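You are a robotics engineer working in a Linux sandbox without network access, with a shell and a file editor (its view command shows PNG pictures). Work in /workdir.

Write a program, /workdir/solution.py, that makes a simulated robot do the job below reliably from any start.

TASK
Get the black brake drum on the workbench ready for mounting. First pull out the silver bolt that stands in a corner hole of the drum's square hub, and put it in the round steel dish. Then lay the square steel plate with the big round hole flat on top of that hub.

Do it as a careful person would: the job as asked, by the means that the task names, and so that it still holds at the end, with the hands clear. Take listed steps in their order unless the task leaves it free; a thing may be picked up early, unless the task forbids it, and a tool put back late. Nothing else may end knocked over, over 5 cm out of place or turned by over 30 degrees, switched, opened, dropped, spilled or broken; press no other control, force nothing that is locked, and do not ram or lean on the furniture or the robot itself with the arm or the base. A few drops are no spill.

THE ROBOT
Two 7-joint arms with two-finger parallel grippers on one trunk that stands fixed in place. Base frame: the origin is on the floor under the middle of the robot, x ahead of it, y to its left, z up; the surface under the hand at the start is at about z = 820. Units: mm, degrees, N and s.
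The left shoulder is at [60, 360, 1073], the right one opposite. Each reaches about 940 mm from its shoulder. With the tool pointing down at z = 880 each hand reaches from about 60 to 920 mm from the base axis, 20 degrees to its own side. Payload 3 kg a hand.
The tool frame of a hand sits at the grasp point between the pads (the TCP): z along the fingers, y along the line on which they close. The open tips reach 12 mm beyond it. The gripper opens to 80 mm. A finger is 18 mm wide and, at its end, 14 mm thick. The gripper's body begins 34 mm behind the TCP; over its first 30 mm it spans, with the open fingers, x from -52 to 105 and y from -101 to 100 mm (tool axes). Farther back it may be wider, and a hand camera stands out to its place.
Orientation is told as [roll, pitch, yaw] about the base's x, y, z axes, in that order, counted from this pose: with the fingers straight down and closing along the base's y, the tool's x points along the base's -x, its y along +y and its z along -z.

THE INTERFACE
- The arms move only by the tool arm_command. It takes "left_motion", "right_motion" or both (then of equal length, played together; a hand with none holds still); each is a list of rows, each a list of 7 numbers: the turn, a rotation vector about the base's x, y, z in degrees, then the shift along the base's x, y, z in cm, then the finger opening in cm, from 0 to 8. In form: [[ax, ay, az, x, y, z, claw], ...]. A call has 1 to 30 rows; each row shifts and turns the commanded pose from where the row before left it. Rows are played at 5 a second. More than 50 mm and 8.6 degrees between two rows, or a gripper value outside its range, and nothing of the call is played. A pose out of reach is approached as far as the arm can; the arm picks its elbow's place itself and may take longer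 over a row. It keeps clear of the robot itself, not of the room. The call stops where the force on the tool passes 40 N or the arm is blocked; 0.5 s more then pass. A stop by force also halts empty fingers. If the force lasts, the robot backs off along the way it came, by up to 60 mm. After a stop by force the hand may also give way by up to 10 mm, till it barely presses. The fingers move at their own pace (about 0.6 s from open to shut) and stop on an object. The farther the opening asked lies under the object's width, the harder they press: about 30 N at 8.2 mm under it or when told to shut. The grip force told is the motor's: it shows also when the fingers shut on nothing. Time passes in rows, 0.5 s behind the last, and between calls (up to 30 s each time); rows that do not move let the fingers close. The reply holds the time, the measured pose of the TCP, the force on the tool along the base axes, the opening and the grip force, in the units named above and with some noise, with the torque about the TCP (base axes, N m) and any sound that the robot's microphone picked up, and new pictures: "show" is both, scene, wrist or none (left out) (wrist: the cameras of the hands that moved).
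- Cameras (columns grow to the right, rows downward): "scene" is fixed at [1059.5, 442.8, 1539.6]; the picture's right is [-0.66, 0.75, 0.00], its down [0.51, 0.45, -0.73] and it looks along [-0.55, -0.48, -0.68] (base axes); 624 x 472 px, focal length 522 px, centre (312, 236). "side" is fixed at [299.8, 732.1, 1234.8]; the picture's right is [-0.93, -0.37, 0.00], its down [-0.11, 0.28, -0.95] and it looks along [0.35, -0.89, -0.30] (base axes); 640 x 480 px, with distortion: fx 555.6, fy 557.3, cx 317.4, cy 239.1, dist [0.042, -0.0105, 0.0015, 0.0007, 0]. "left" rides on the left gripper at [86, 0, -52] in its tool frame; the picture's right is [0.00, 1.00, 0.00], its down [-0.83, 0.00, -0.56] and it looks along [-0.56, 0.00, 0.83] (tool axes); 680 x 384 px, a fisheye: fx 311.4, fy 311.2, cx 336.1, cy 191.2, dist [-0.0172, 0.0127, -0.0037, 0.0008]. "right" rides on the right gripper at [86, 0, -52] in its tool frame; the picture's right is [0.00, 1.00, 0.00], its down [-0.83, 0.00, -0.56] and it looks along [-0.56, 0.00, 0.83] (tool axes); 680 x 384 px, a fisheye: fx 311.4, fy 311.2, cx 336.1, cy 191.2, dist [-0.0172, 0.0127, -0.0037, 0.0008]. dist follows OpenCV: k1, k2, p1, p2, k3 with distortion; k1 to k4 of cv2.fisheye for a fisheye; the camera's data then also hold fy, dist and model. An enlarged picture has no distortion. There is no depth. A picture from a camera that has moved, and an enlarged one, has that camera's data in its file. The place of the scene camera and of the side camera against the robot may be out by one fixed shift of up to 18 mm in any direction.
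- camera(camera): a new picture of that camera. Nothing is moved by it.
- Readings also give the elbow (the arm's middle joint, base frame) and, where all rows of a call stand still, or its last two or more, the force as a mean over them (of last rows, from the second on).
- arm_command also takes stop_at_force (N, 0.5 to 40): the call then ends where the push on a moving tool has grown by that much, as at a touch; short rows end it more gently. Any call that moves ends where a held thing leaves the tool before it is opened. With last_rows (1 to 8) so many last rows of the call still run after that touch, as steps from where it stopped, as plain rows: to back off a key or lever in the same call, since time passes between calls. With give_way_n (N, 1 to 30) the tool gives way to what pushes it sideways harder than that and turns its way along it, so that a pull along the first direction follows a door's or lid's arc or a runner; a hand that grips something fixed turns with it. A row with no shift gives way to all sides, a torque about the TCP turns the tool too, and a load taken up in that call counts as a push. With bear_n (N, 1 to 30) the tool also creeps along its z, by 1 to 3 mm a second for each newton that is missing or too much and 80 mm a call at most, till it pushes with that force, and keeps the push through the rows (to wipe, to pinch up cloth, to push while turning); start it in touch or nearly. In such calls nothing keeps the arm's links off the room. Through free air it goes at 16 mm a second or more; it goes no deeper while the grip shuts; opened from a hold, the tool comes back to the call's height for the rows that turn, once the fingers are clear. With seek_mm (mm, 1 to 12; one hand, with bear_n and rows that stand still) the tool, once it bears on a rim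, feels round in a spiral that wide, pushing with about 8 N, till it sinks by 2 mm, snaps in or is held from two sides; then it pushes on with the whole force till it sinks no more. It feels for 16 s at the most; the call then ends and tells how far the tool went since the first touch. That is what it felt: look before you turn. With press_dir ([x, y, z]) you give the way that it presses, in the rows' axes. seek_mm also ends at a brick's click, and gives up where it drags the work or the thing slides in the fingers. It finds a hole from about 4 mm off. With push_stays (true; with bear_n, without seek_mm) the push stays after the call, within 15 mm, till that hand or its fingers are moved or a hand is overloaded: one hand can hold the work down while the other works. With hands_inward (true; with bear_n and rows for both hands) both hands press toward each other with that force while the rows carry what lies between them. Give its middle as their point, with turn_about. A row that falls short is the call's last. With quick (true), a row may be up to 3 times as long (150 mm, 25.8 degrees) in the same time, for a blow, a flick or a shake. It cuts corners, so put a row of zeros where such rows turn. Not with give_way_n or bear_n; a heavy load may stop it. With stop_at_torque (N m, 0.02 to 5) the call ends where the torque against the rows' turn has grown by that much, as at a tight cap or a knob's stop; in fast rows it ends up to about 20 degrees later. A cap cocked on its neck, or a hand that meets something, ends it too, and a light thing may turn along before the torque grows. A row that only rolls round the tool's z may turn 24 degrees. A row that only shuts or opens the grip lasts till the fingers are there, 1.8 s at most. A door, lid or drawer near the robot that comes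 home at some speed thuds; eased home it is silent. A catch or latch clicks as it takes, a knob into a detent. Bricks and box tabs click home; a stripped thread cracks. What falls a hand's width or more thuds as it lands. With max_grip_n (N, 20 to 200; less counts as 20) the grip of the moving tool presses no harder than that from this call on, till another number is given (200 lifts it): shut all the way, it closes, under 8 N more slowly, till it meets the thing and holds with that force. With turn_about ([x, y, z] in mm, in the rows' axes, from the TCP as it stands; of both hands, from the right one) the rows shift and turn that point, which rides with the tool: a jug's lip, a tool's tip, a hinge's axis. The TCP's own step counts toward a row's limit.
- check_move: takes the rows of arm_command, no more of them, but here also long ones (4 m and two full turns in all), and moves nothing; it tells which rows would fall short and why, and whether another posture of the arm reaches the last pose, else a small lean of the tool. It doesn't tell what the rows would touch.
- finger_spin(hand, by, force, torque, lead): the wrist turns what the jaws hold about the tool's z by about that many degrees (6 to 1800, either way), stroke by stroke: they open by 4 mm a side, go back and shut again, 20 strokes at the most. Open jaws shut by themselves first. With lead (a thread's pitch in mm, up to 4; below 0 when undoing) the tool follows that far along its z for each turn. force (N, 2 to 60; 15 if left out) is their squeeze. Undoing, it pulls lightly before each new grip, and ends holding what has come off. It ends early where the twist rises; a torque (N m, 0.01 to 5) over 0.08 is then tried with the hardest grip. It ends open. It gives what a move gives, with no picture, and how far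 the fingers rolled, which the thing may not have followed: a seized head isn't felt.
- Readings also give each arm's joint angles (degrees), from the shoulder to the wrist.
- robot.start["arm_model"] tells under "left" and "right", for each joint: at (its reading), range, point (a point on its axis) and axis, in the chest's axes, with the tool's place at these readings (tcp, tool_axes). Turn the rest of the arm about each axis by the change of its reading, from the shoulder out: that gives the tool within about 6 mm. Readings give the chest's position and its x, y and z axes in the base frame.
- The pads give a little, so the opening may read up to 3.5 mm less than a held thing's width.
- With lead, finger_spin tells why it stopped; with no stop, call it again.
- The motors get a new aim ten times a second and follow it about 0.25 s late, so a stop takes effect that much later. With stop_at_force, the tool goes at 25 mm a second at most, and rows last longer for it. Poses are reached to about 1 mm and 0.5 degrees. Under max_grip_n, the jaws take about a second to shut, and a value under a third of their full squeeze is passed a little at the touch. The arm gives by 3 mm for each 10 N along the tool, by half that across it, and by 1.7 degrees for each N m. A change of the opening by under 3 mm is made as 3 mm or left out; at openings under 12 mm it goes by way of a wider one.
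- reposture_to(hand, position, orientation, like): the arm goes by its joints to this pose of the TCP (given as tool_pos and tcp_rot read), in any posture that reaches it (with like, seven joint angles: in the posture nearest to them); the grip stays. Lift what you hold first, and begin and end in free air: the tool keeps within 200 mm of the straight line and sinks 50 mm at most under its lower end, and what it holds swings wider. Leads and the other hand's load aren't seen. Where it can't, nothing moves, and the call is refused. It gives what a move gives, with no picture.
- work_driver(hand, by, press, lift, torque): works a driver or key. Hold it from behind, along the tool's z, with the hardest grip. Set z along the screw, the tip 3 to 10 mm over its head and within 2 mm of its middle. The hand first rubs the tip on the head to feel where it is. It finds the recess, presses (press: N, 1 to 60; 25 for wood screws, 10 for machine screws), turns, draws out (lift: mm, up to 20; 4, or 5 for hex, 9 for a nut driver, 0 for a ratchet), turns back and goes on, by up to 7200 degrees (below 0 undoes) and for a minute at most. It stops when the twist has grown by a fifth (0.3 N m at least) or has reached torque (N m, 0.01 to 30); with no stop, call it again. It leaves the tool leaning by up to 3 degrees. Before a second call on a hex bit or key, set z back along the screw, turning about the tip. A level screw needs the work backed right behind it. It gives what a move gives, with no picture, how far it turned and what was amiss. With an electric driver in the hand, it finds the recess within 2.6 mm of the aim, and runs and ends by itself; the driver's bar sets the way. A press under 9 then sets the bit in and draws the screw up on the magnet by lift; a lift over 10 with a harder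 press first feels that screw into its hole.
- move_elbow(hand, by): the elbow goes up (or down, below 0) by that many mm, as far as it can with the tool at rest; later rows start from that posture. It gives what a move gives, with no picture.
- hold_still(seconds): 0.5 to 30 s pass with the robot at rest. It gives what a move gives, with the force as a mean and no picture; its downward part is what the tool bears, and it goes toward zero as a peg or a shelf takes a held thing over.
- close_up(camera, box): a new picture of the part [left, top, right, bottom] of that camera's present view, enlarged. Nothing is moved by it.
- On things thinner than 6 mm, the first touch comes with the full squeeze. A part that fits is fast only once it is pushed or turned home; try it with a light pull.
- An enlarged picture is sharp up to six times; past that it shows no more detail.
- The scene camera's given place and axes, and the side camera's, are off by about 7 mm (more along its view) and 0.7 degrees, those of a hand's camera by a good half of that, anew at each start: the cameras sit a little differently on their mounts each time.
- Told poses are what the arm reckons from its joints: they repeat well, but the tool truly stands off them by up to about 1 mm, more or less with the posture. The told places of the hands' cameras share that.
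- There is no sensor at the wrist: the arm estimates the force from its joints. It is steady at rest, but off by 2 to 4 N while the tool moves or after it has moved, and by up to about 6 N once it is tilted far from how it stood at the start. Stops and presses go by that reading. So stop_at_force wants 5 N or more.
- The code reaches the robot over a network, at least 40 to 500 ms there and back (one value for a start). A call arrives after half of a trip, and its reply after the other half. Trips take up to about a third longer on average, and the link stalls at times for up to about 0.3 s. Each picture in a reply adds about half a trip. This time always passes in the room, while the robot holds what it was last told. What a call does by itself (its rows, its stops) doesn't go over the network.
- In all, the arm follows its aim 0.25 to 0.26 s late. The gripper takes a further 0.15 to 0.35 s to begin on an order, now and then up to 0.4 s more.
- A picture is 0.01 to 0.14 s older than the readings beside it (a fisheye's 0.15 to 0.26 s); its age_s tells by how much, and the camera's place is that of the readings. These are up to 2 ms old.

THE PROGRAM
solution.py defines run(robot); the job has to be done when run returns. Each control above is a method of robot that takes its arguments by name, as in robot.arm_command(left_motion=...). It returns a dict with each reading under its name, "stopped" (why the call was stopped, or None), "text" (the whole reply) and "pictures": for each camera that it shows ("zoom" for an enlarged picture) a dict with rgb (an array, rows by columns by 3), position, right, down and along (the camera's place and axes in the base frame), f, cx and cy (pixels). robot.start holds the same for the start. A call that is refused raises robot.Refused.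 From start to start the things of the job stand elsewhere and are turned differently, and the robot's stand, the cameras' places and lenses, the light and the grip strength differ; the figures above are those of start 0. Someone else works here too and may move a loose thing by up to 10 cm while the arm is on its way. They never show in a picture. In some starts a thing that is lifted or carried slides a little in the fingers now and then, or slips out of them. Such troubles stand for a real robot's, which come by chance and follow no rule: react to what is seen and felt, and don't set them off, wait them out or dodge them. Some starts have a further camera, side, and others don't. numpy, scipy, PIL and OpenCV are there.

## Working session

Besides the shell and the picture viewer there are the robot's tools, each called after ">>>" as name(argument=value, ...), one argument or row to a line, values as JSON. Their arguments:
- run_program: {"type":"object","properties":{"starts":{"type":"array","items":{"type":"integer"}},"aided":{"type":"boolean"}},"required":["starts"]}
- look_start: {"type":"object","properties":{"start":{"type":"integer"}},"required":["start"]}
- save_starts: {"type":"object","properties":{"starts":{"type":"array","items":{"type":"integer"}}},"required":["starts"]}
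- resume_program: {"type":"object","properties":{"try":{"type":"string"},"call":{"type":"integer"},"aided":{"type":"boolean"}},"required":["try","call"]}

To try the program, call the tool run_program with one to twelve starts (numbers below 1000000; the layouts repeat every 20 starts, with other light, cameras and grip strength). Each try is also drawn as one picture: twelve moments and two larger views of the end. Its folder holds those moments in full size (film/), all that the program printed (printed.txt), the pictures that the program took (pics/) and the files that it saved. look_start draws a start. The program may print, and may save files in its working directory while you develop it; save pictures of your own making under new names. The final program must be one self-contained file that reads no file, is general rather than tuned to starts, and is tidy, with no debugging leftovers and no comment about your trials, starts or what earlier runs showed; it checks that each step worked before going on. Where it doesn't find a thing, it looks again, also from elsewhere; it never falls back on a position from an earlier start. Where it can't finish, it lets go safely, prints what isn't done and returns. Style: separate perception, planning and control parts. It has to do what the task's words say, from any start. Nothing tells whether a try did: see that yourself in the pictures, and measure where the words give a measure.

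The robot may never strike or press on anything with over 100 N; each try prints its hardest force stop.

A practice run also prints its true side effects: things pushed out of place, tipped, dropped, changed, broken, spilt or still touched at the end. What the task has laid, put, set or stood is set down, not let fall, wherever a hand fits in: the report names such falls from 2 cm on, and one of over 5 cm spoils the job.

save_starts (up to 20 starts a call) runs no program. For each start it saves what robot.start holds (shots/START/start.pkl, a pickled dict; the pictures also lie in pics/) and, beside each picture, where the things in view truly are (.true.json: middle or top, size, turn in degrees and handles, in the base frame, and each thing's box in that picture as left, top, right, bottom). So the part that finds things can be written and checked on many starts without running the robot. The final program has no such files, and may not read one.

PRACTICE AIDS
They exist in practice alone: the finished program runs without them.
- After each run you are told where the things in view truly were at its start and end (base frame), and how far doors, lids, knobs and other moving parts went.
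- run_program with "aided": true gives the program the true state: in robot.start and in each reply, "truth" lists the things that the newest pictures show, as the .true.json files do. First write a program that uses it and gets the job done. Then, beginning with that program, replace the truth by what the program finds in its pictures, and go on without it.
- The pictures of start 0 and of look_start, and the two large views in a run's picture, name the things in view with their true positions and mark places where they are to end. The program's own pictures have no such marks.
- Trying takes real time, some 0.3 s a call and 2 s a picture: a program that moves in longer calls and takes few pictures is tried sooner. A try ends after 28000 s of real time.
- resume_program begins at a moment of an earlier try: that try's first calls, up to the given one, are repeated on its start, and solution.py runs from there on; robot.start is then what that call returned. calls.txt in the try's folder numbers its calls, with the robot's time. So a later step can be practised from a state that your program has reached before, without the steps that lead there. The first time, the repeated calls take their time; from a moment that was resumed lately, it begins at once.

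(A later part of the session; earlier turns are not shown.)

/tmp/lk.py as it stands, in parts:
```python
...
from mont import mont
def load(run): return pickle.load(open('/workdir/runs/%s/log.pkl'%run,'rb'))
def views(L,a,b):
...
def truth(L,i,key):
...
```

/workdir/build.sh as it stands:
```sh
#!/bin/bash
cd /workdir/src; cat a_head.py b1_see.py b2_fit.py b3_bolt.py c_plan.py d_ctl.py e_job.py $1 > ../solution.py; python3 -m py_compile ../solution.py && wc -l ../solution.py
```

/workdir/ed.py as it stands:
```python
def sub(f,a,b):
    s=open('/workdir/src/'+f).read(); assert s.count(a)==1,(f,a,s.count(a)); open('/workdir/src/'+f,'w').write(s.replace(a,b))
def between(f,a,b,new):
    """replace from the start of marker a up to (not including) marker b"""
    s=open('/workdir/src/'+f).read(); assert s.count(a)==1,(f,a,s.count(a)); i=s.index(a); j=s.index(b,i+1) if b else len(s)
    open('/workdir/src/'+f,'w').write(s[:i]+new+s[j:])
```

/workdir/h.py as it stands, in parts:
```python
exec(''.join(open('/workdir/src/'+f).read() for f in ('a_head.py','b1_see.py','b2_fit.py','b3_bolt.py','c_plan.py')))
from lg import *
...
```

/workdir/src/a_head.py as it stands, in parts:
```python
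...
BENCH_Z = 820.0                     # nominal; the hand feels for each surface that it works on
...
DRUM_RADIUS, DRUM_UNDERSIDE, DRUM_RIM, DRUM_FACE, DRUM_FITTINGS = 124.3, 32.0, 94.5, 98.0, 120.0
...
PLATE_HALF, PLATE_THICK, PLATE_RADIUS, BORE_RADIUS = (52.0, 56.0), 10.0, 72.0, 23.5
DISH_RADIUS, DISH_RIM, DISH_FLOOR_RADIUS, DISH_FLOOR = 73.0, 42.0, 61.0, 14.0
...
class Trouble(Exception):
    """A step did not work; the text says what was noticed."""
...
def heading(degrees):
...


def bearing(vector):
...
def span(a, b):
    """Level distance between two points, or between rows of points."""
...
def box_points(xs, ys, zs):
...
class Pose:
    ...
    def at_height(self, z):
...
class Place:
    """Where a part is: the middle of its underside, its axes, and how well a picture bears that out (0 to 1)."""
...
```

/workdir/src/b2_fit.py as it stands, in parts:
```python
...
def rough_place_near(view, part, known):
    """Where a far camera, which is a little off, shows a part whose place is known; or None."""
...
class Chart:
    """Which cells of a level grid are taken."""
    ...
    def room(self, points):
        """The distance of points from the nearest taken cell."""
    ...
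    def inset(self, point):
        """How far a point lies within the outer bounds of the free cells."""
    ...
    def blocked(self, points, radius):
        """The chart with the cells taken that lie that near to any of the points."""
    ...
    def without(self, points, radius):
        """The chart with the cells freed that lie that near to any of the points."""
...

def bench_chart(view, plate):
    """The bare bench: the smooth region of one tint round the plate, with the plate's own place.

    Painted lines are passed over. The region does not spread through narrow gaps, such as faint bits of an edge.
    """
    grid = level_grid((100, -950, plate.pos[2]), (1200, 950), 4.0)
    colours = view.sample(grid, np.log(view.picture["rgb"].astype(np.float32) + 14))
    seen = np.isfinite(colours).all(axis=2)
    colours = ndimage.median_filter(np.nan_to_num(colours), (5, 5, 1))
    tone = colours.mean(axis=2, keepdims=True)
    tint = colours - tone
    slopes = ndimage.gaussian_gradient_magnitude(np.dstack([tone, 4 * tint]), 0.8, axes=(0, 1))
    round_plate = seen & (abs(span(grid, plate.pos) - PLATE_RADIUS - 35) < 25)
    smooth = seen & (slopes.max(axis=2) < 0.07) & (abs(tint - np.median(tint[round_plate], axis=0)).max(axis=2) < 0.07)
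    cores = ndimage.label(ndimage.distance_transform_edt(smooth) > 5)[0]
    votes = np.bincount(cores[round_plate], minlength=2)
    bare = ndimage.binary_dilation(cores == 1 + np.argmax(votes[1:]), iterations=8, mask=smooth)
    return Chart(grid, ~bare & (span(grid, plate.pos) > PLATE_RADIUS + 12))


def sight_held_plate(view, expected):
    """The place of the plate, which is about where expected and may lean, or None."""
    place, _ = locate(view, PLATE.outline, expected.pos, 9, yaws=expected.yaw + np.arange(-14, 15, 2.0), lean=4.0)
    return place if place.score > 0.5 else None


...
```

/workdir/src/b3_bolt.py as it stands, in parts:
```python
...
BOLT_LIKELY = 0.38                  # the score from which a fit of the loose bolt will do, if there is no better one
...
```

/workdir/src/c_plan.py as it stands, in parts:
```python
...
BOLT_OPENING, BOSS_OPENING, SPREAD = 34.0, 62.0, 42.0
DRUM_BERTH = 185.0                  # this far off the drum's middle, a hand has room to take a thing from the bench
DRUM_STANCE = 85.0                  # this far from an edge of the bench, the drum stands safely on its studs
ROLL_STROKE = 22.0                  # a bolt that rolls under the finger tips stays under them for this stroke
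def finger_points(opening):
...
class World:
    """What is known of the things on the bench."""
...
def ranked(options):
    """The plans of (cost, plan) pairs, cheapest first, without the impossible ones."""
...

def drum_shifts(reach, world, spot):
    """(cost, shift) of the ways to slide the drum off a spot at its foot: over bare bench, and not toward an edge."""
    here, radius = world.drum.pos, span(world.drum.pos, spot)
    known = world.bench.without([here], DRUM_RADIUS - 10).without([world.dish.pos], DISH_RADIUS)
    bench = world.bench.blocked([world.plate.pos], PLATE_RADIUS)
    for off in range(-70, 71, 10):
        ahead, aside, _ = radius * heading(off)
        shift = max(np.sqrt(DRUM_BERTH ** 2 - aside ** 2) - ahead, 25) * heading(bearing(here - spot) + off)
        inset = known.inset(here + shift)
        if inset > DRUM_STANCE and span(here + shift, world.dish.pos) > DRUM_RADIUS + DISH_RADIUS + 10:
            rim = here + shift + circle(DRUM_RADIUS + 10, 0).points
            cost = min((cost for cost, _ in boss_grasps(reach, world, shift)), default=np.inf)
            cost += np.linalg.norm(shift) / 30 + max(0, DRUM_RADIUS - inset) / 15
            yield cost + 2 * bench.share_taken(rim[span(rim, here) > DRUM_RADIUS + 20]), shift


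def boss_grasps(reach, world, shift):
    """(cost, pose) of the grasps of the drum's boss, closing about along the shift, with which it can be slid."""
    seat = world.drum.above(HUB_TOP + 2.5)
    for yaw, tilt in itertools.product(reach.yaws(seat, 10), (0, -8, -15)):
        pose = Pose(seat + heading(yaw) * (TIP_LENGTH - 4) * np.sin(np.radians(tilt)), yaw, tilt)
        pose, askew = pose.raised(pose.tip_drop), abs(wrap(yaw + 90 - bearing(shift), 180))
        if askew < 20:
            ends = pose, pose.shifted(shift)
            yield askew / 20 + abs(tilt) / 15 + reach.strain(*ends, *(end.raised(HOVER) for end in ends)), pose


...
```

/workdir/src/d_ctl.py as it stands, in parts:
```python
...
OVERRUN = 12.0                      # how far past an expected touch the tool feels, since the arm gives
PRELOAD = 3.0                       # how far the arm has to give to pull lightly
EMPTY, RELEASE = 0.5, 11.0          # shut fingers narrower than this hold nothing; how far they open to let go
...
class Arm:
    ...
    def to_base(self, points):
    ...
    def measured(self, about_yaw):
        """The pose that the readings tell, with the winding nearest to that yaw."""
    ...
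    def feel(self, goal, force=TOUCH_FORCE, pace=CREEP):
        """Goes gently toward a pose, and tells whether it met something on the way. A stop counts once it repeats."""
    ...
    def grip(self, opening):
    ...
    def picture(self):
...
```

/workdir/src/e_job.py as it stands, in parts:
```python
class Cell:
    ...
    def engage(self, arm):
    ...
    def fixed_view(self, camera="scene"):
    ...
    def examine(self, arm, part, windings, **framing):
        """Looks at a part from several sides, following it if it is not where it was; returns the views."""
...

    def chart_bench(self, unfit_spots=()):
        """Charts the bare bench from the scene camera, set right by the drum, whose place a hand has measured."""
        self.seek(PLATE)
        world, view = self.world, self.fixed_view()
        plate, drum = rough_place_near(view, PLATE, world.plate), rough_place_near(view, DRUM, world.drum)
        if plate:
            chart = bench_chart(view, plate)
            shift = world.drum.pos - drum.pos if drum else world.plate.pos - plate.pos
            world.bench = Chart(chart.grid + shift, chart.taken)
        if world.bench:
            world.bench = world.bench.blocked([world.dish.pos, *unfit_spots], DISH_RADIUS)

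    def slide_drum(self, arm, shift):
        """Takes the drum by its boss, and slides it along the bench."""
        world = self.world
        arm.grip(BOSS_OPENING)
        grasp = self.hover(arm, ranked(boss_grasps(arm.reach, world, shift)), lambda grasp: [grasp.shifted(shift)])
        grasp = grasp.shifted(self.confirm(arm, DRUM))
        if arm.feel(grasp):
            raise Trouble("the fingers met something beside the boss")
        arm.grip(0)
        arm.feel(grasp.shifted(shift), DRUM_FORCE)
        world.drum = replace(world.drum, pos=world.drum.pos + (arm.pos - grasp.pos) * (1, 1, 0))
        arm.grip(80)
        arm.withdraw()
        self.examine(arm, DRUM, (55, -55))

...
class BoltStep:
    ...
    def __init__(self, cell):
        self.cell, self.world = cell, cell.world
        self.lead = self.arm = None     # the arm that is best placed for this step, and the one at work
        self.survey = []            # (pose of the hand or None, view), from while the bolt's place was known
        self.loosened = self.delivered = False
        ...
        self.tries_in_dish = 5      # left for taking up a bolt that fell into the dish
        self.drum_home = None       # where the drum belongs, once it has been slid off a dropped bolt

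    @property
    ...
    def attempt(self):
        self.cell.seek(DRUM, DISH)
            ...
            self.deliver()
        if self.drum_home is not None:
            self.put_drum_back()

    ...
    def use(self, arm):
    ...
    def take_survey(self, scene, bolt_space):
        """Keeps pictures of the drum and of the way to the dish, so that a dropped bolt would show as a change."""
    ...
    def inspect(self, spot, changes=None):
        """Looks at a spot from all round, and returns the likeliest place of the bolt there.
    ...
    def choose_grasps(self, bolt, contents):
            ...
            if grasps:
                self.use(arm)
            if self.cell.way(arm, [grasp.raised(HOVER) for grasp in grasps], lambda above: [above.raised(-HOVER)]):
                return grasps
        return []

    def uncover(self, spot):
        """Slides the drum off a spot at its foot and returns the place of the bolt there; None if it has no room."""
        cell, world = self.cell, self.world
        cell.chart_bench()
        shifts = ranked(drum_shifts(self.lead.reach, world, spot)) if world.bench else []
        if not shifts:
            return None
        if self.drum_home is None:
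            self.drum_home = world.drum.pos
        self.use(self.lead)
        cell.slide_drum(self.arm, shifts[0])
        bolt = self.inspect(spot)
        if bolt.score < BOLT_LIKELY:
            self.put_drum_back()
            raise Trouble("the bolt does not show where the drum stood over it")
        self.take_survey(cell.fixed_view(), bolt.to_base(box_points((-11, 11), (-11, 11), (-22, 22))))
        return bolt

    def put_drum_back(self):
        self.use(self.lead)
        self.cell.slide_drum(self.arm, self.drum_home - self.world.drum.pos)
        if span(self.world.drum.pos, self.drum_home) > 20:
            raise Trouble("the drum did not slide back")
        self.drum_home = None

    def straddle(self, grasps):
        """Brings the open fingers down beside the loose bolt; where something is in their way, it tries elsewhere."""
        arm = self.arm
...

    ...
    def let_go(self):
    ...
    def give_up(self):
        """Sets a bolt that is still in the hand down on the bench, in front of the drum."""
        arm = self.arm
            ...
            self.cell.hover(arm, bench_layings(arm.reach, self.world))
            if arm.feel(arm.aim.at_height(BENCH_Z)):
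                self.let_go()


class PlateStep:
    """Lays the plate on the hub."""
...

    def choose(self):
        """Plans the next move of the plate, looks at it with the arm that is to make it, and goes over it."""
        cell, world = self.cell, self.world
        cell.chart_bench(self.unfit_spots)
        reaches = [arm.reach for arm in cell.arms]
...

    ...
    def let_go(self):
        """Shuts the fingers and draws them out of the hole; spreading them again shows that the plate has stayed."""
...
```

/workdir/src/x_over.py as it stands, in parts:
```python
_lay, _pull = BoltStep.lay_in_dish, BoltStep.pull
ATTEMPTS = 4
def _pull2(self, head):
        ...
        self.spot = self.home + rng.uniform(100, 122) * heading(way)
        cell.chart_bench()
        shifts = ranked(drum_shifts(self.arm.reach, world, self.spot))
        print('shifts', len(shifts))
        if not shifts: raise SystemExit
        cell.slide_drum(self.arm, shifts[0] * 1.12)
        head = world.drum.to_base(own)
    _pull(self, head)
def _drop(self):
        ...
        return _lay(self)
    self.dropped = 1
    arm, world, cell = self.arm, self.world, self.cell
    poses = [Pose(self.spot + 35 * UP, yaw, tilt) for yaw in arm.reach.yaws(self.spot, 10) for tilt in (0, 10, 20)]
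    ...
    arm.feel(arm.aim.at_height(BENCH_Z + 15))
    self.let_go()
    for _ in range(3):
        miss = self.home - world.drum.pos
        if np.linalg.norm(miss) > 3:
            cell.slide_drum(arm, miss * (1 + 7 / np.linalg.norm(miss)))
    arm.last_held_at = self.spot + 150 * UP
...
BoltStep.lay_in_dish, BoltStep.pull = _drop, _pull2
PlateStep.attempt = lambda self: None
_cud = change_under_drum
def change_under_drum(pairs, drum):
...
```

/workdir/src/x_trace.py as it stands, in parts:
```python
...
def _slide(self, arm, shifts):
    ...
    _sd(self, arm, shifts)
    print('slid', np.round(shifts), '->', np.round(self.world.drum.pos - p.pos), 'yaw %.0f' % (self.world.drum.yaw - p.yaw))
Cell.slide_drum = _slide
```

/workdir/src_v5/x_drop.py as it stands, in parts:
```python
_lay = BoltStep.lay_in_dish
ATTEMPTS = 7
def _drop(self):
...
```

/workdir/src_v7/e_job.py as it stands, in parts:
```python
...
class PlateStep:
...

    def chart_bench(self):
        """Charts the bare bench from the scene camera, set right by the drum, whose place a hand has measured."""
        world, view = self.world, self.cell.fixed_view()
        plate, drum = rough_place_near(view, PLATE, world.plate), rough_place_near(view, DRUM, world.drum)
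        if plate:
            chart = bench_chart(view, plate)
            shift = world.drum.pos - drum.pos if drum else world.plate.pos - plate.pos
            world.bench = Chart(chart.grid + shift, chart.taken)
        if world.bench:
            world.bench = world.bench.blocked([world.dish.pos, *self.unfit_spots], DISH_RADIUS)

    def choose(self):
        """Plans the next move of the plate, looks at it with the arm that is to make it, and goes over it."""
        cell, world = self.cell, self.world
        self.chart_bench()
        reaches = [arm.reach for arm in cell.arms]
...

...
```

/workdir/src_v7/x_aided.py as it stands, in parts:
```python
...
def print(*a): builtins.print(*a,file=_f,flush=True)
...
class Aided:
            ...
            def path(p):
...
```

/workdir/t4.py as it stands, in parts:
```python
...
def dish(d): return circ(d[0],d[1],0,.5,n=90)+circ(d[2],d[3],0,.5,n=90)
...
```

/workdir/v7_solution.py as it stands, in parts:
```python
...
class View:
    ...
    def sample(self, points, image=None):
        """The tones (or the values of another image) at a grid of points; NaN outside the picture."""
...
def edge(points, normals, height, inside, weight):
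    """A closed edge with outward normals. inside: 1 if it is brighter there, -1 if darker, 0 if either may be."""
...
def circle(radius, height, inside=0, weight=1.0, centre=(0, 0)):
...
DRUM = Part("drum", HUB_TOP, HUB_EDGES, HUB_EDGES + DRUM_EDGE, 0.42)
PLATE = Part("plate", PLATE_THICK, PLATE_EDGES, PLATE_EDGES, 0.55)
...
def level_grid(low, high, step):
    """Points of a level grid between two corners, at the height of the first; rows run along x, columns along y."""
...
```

View /tmp/a.png

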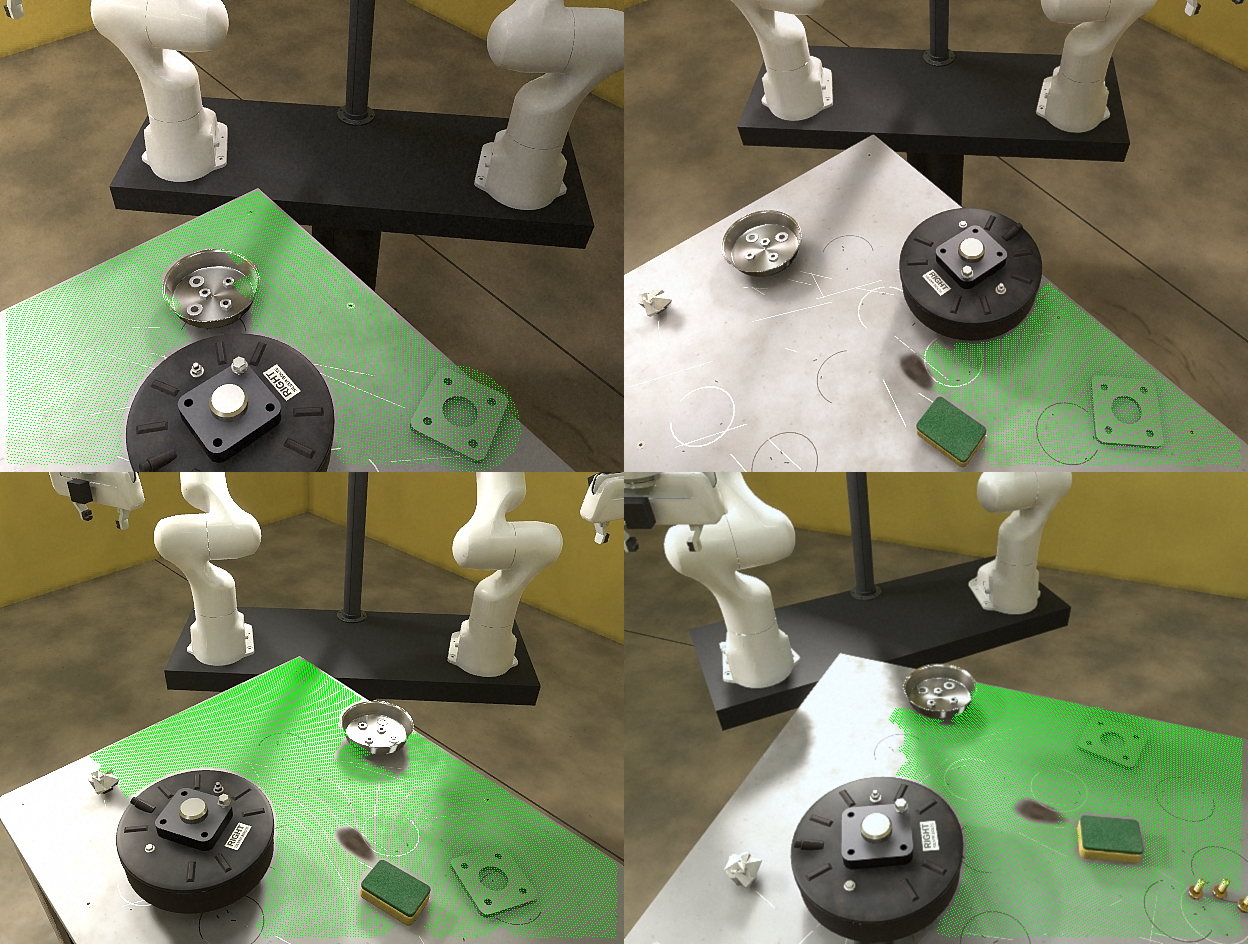

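```bash
cd /workdir && cat > /tmp/e6.py <<'EOF'
import sys; sys.path.insert(0,'/workdir')
from ed import *
between('b2_fit.py','def bench_chart(view, plate):','def sight_held_plate(','''def bench_chart(views, centre, radius):
    """The bare bench: what any of the views shows of the smooth region of one tint, that far round a point.

    Painted lines are passed over. The region does not spread through narrow gaps, such as faint bits of an edge.
    """
    grid = level_grid((100, -950, centre[2]), (1200, 950), 4.0)
    bare = np.zeros(grid.shape[:2], bool)
    for view in views:
        colours = view.sample(grid, np.log(view.picture["rgb"].astype(np.float32) + 14))
        seen = np.isfinite(colours).all(axis=2)
        colours = ndimage.median_filter(np.nan_to_num(colours), (5, 5, 1))
        tone = colours.mean(axis=2, keepdims=True)
        tint = colours - tone
        slopes = ndimage.gaussian_gradient_magnitude(np.dstack([tone, 4 * tint]), 0.8, axes=(0, 1))
        ring = seen & (abs(span(grid, centre) - radius) < 25)
        smooth = seen & (slopes.max(axis=2) < 0.07) & (abs(tint - np.median(tint[ring], axis=0)).max(axis=2) < 0.07)
        cores = ndimage.label(ndimage.distance_transform_edt(smooth) > 5)[0]
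        votes = np.bincount(cores[ring], minlength=2)
        bare |= ndimage.binary_dilation(cores == 1 + np.argmax(votes[1:]), iterations=8, mask=smooth)
    return Chart(grid, ~bare)


''')
EOF
python3 /tmp/e6.py; cat > /tmp/l4.py <<'EOF'
import sys; sys.path.insert(0,'/tmp')
from lk import *
ims=[]
for run in sys.argv[1:]:
    L=load(run); st=L[0][2]
    vs=[v for i,c,v in views(L,1,32) if c!='scene'][-5:]
    sc=[v for i,c,v in views(L,1,32) if c=='scene'][-1]
    P=lambda k: S.Place(np.append(truth(L,0,k)[:2],820.))
    w=S.World(P('drum'),P('dish'),P('plate'))
    ch=S.bench_chart(vs[:4],w.drum.pos,210)
    g=S.level_grid(w.drum.pos-(450,450,0),w.drum.pos+(450,450,0),3.0)
    im=np.nan_to_num(sc.sample(g,sc.picture['rgb'].astype(np.float32)))
    h=np.nan_to_num(vs[0].sample(g,vs[0].picture['rgb'].astype(np.float32)))
    im=np.where(im.sum(2,keepdims=True)>0,im,h)[...,::-1].copy()
    im[ch.room(g)>1,1]=255
    cv2.circle(im,(150,150),41,(0,0,255)); cv2.putText(im,'%s %d'%(run[9:],ch.inset(w.drum.pos)),(5,20),0,.6,(0,0,255),2)
    ims.append(np.uint8(im))
while len(ims)%5: ims.append(ims[0]*0)
cv2.imwrite('/tmp/a.png',np.vstack([np.hstack(ims[k:k+5]) for k in range(0,len(ims),5)]))
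EOF
python3 /tmp/l4.py 058_start{0,2,3,4,8} 059_start{1,5,7,9,13,14,15,16,17,18} 057_start{6,10}
```

```text
(no output)
```

View /tmp/a.png

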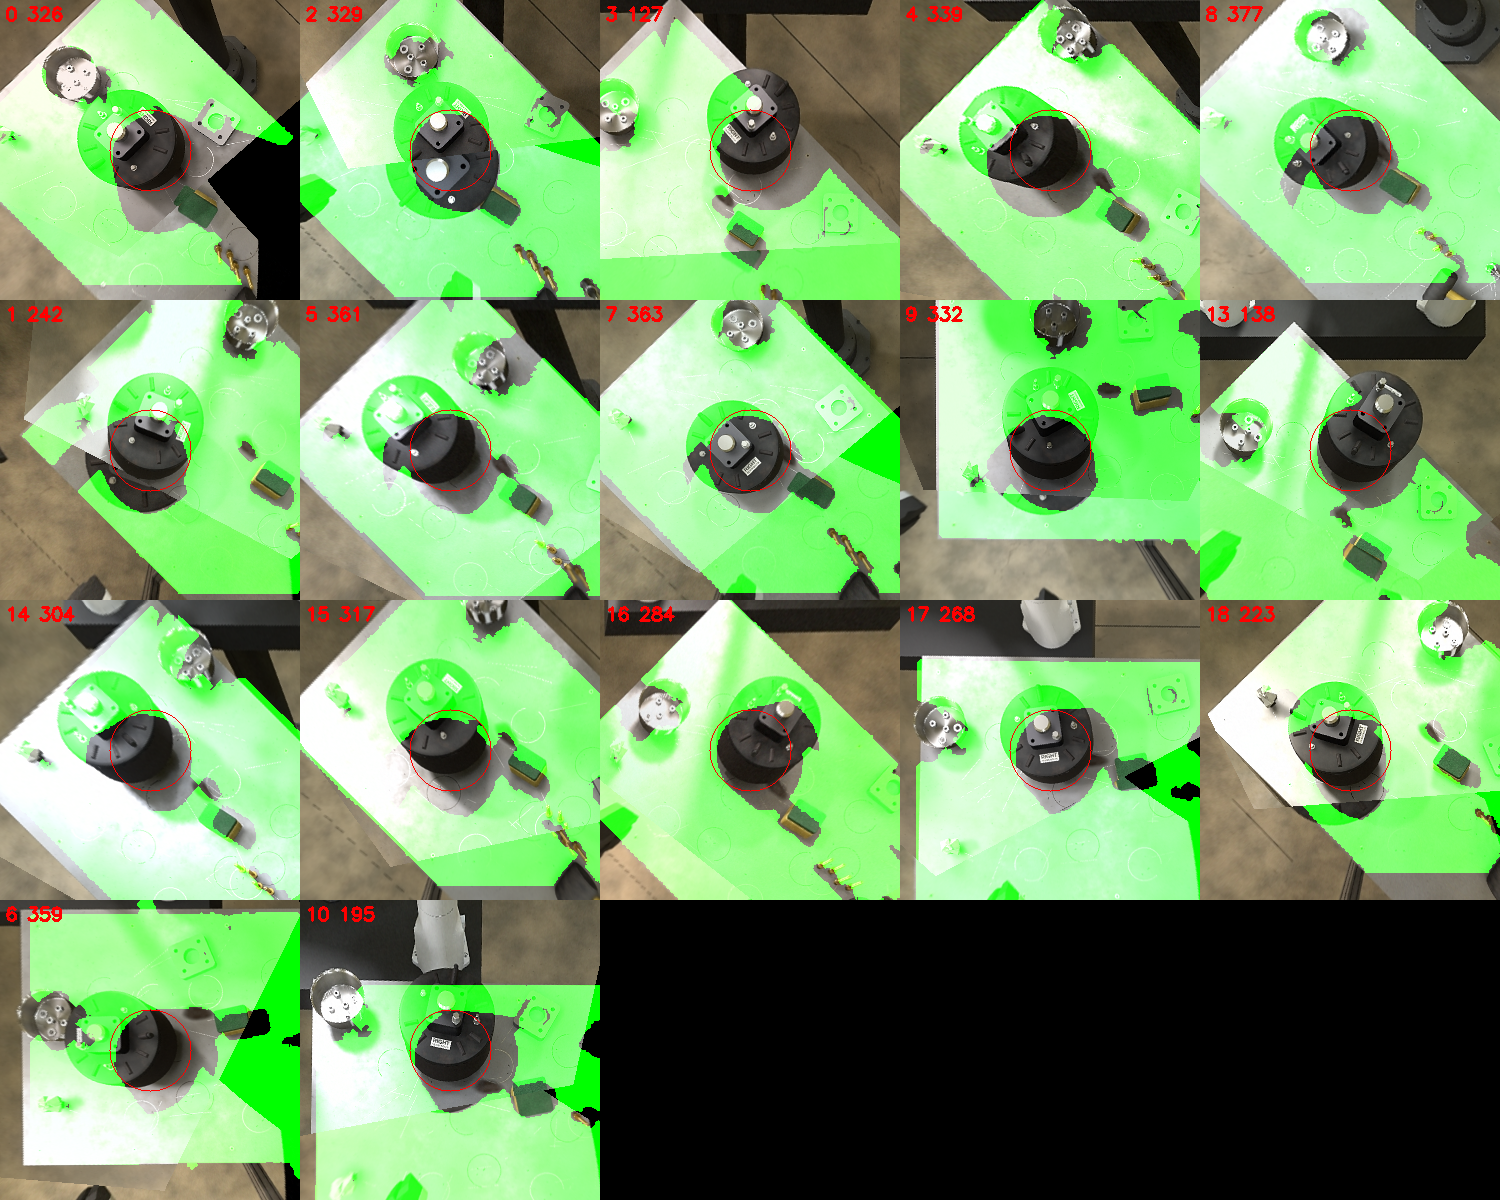

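```bash
cd /workdir && cat > /tmp/e7.py <<'EOF'
import sys; sys.path.insert(0,'/workdir')
from ed import *
between('e_job.py','''    def chart_bench(self, unfit_spots=()):''','''    def slide_drum(self, arm, shift):''','')
between('e_job.py','''    def slide_drum(self, arm, shift):''','''        arm.grip(BOSS_OPENING)''','''    def slide_drum(self, arm, goal):
        """Takes the drum by its boss, and slides it along the bench to a point."""
        world = self.world
        self.engage(arm)
        arm.grip(80)
        self.examine(arm, DRUM, (55, -55))
        shift = goal - world.drum.pos + DRUM_LAG * heading(bearing(goal - world.drum.pos))
''')
sub('e_job.py','''    def choose(self):
        """Plans the next move''','''    def chart_bench(self):
        """Charts the bare bench from the scene camera, set right by the drum, whose place a hand has measured."""
        world, view = self.world, self.cell.fixed_view()
        plate, drum = rough_place_near(view, PLATE, world.plate), rough_place_near(view, DRUM, world.drum)
        if plate:
            chart = bench_chart([view], plate.pos, PLATE_RADIUS + 35).without([plate.pos], PLATE_RADIUS + 12)
            shift = world.drum.pos - drum.pos if drum else world.plate.pos - plate.pos
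            world.bench = Chart(chart.grid + shift, chart.taken)
        if world.bench:
            world.bench = world.bench.blocked([world.dish.pos, *self.unfit_spots], DISH_RADIUS)

    def choose(self):
        """Plans the next move''')
sub('e_job.py','cell.chart_bench(self.unfit_spots)','self.chart_bench()')
between('e_job.py','''    def uncover(self, spot):''','''    def straddle(self, grasps):''','''    def uncover(self, spot):
        """Slides the drum off a spot at its foot and returns the place of the bolt there; None if it has no room."""
        cell, world = self.cell, self.world
        bench = bench_chart([view for pose, view in self.survey if pose], world.drum.pos, DRUM_RADIUS + 85)
        slides = ranked((cost + (arm is not self.lead), (arm, goal))
                        for arm in cell.arms for cost, goal in drum_slides(arm.reach, world, bench, spot))
        if not slides:
            return None
        arm, goal = slides[0]
        self.slide_back = self.slide_back or (arm, world.drum.pos)
        cell.slide_drum(arm, goal)
        self.use(self.lead)
        bolt = self.inspect(spot)
        if bolt.score < BOLT_LIKELY:
            self.put_drum_back()
            raise Trouble("the bolt does not show where the drum stood over it")
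        self.take_survey(cell.fixed_view(), bolt.to_base(box_points((-11, 11), (-11, 11), (-22, 22))))
        return bolt

    def put_drum_back(self):
        self.arm, home = self.slide_back
        self.cell.slide_drum(self.arm, home)
        if span(self.world.drum.pos, home) > 20:
            raise Trouble("the drum did not slide back")
        self.slide_back = None

''')
sub('e_job.py','''        self.drum_home = None       # where the drum belongs, once it has been slid off a dropped bolt
''','''        self.slide_back = None      # the arm that has slid the drum off a dropped bolt, and where the drum belongs
''')
sub('e_job.py','''        if self.drum_home is not None:
            self.put_drum_back()''','''        if self.slide_back:
            self.put_drum_back()''')
between('c_plan.py','def drum_shifts(','def boss_grasps(','''def drum_slides(reach, world, bench, spot):
    """(cost, goal) of the ways to slide the drum off a spot at its foot: over bare bench, and not toward an edge."""
    here, radius = world.drum.pos, span(world.drum.pos, spot)
    for off in range(-70, 71, 10):
        ahead, aside, _ = radius * heading(off)
        shift = max(np.sqrt(DRUM_BERTH ** 2 - aside ** 2) - ahead, 25) * heading(bearing(here - spot) + off)
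        goal, inset = here + shift, bench.inset(here + shift)
        if inset > DRUM_STANCE and span(goal, world.dish.pos) > DRUM_RADIUS + DISH_RADIUS + 10:
            rim = goal + circle(DRUM_RADIUS + 10, 0).points
            cost = min((cost for cost, _ in boss_grasps(reach, world, shift)), default=np.inf)
            cost += np.linalg.norm(shift) / 30 + max(0, DRUM_RADIUS - inset) / 15
            yield cost + np.sum((bench.room(rim) < 1) & (span(rim, here) > DRUM_BERTH)) / 4, goal


''')
sub('c_plan.py','DRUM_BERTH = 185.0 ','DRUM_BERTH = 180.0 ')
sub('c_plan.py','DRUM_STANCE = 85.0  ','DRUM_STANCE = 100.0 ')
sub('d_ctl.py','''PRELOAD = 3.0 ''','''DRUM_LAG = 8.0                      # how far the arm gives while it slides the drum
PRELOAD = 3.0 ''')
s=open('/workdir/src/x_trace.py').read()
s=s.replace("np.round(shifts)","arm.side, np.round(shifts - p.pos)")
open('/workdir/src/x_trace.py','w').write(s)
s=open('/workdir/src/x_over.py').read()
s=s.replace('''        cell.chart_bench()
        shifts = ranked(drum_shifts(self.arm.reach, world, self.spot))
        print('shifts', len(shifts))
        if not shifts: raise SystemExit
        cell.slide_drum(self.arm, shifts[0] * 1.12)
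''','''        bench = bench_chart([view for pose, view in self.survey if pose], world.drum.pos, DRUM_RADIUS + 85)
        def clear(arm, goal):
            g = ranked(boss_grasps(arm.reach, world, goal - world.drum.pos))[:1]
            return g and span(g[0].to_base(finger_points(80)), head).min() > 14 and span(g[0].to_base(finger_points(45)), head).min() > 14
        slides = ranked((cost + (arm is not self.lead), (arm, goal)) for arm in cell.arms for cost, goal in drum_slides(arm.reach, world, bench, self.spot))
        n = len(slides); slides = [s for s in slides if clear(*s)]
        print('slides', n, len(slides))
        if not slides: raise SystemExit
        self.slider, goal = slides[0]
        cell.slide_drum(self.slider, goal + (goal - self.home) * .1)
        self.use(self.lead)
''')
s=s.replace('''        if np.linalg.norm(miss) > 3:
            cell.slide_drum(arm, miss * (1 + 7 / np.linalg.norm(miss)))''','''        if np.linalg.norm(miss) > 5:
            cell.slide_drum(self.slider, self.home)''')
s=s.replace("PlateStep.attempt = lambda self: None\n","")
open('/workdir/src/x_over.py','w').write(s)
EOF
python3 /tmp/e7.py; grep -n "drum_home\|drum_shifts\|chart_bench" src/[a-e]*.py; ./build.sh "x_trace.py x_over.py x_dev.py"; awk 'length>120' src/[a-e]*.py; sed -n '/def slide_drum/,/def filled/p' src/e_job.py
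```

```text
src/e_job.py:483:    def chart_bench(self):
src/e_job.py:497:        self.chart_bench()
2185 ../solution.py
    def slide_drum(self, arm, goal):
        """Takes the drum by its boss, and slides it along the bench to a point."""
        world = self.world
        self.engage(arm)
        arm.grip(80)
        self.examine(arm, DRUM, (55, -55))
        shift = goal - world.drum.pos + DRUM_LAG * heading(bearing(goal - world.drum.pos))
        arm.grip(BOSS_OPENING)
        grasp = self.hover(arm, ranked(boss_grasps(arm.reach, world, shift)), lambda grasp: [grasp.shifted(shift)])
        grasp = grasp.shifted(self.confirm(arm, DRUM))
        if arm.feel(grasp):
            raise Trouble("the fingers met something beside the boss")
        arm.grip(0)
        arm.feel(grasp.shifted(shift), DRUM_FORCE)
        world.drum = replace(world.drum, pos=world.drum.pos + (arm.pos - grasp.pos) * (1, 1, 0))
        arm.grip(80)
        arm.withdraw()
        self.examine(arm, DRUM, (55, -55))

    def filled_holes(self, arm, expected):
```

```bash
cd /workdir && cat > /tmp/e8.py <<'EOF'
import sys; sys.path.insert(0,'/workdir')
from ed import *
sub('e_job.py','''        world = self.world
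        self.engage(arm)
        arm.grip(80)
''','''        world = self.world
        arm.grip(80)
''')
sub('e_job.py','''        cell.slide_drum(arm, goal)
''','''        self.use(arm)
        cell.slide_drum(arm, goal)
''')
sub('e_job.py','''        self.arm, home = self.slide_back
        self.cell.slide_drum(self.arm, home)
''','''        arm, home = self.slide_back
        self.use(arm)
        self.cell.slide_drum(arm, home)
''')
sub('e_job.py','''        """Sets a bolt that is still in the hand down on the bench, in front of the drum."""''','''        """Sets a bolt that is still in the hand down on the bench, and leaves the drum where it belongs."""''')
sub('e_job.py','''            if arm.feel(arm.aim.at_height(BENCH_Z)):
                self.let_go()
''','''            if arm.feel(arm.aim.at_height(BENCH_Z)):
                self.let_go()
        if self.slide_back and not arm.holds:
            self.put_drum_back()
''')
s=open('/workdir/src/x_over.py').read()
s=s.replace("        cell.slide_drum(self.slider, goal +","        self.use(self.slider); cell.slide_drum(self.slider, goal +")
s=s.replace("            cell.slide_drum(self.slider, self.home)","            self.use(self.slider); cell.slide_drum(self.slider, self.home)")
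s=s.replace("    self.dropped = 1\n","").replace("    self.let_go()\n    for","    self.let_go()\n    self.dropped = 1\n    for")
s=s.replace("ATTEMPTS = 4","ATTEMPTS = 7")
open('/workdir/src/x_over.py','w').write(s)
EOF
python3 /tmp/e8.py; ./build.sh "x_trace.py x_over.py x_dev.py"; awk 'length>120' src/[a-e]*.py
```

```text
2188 ../solution.py
```

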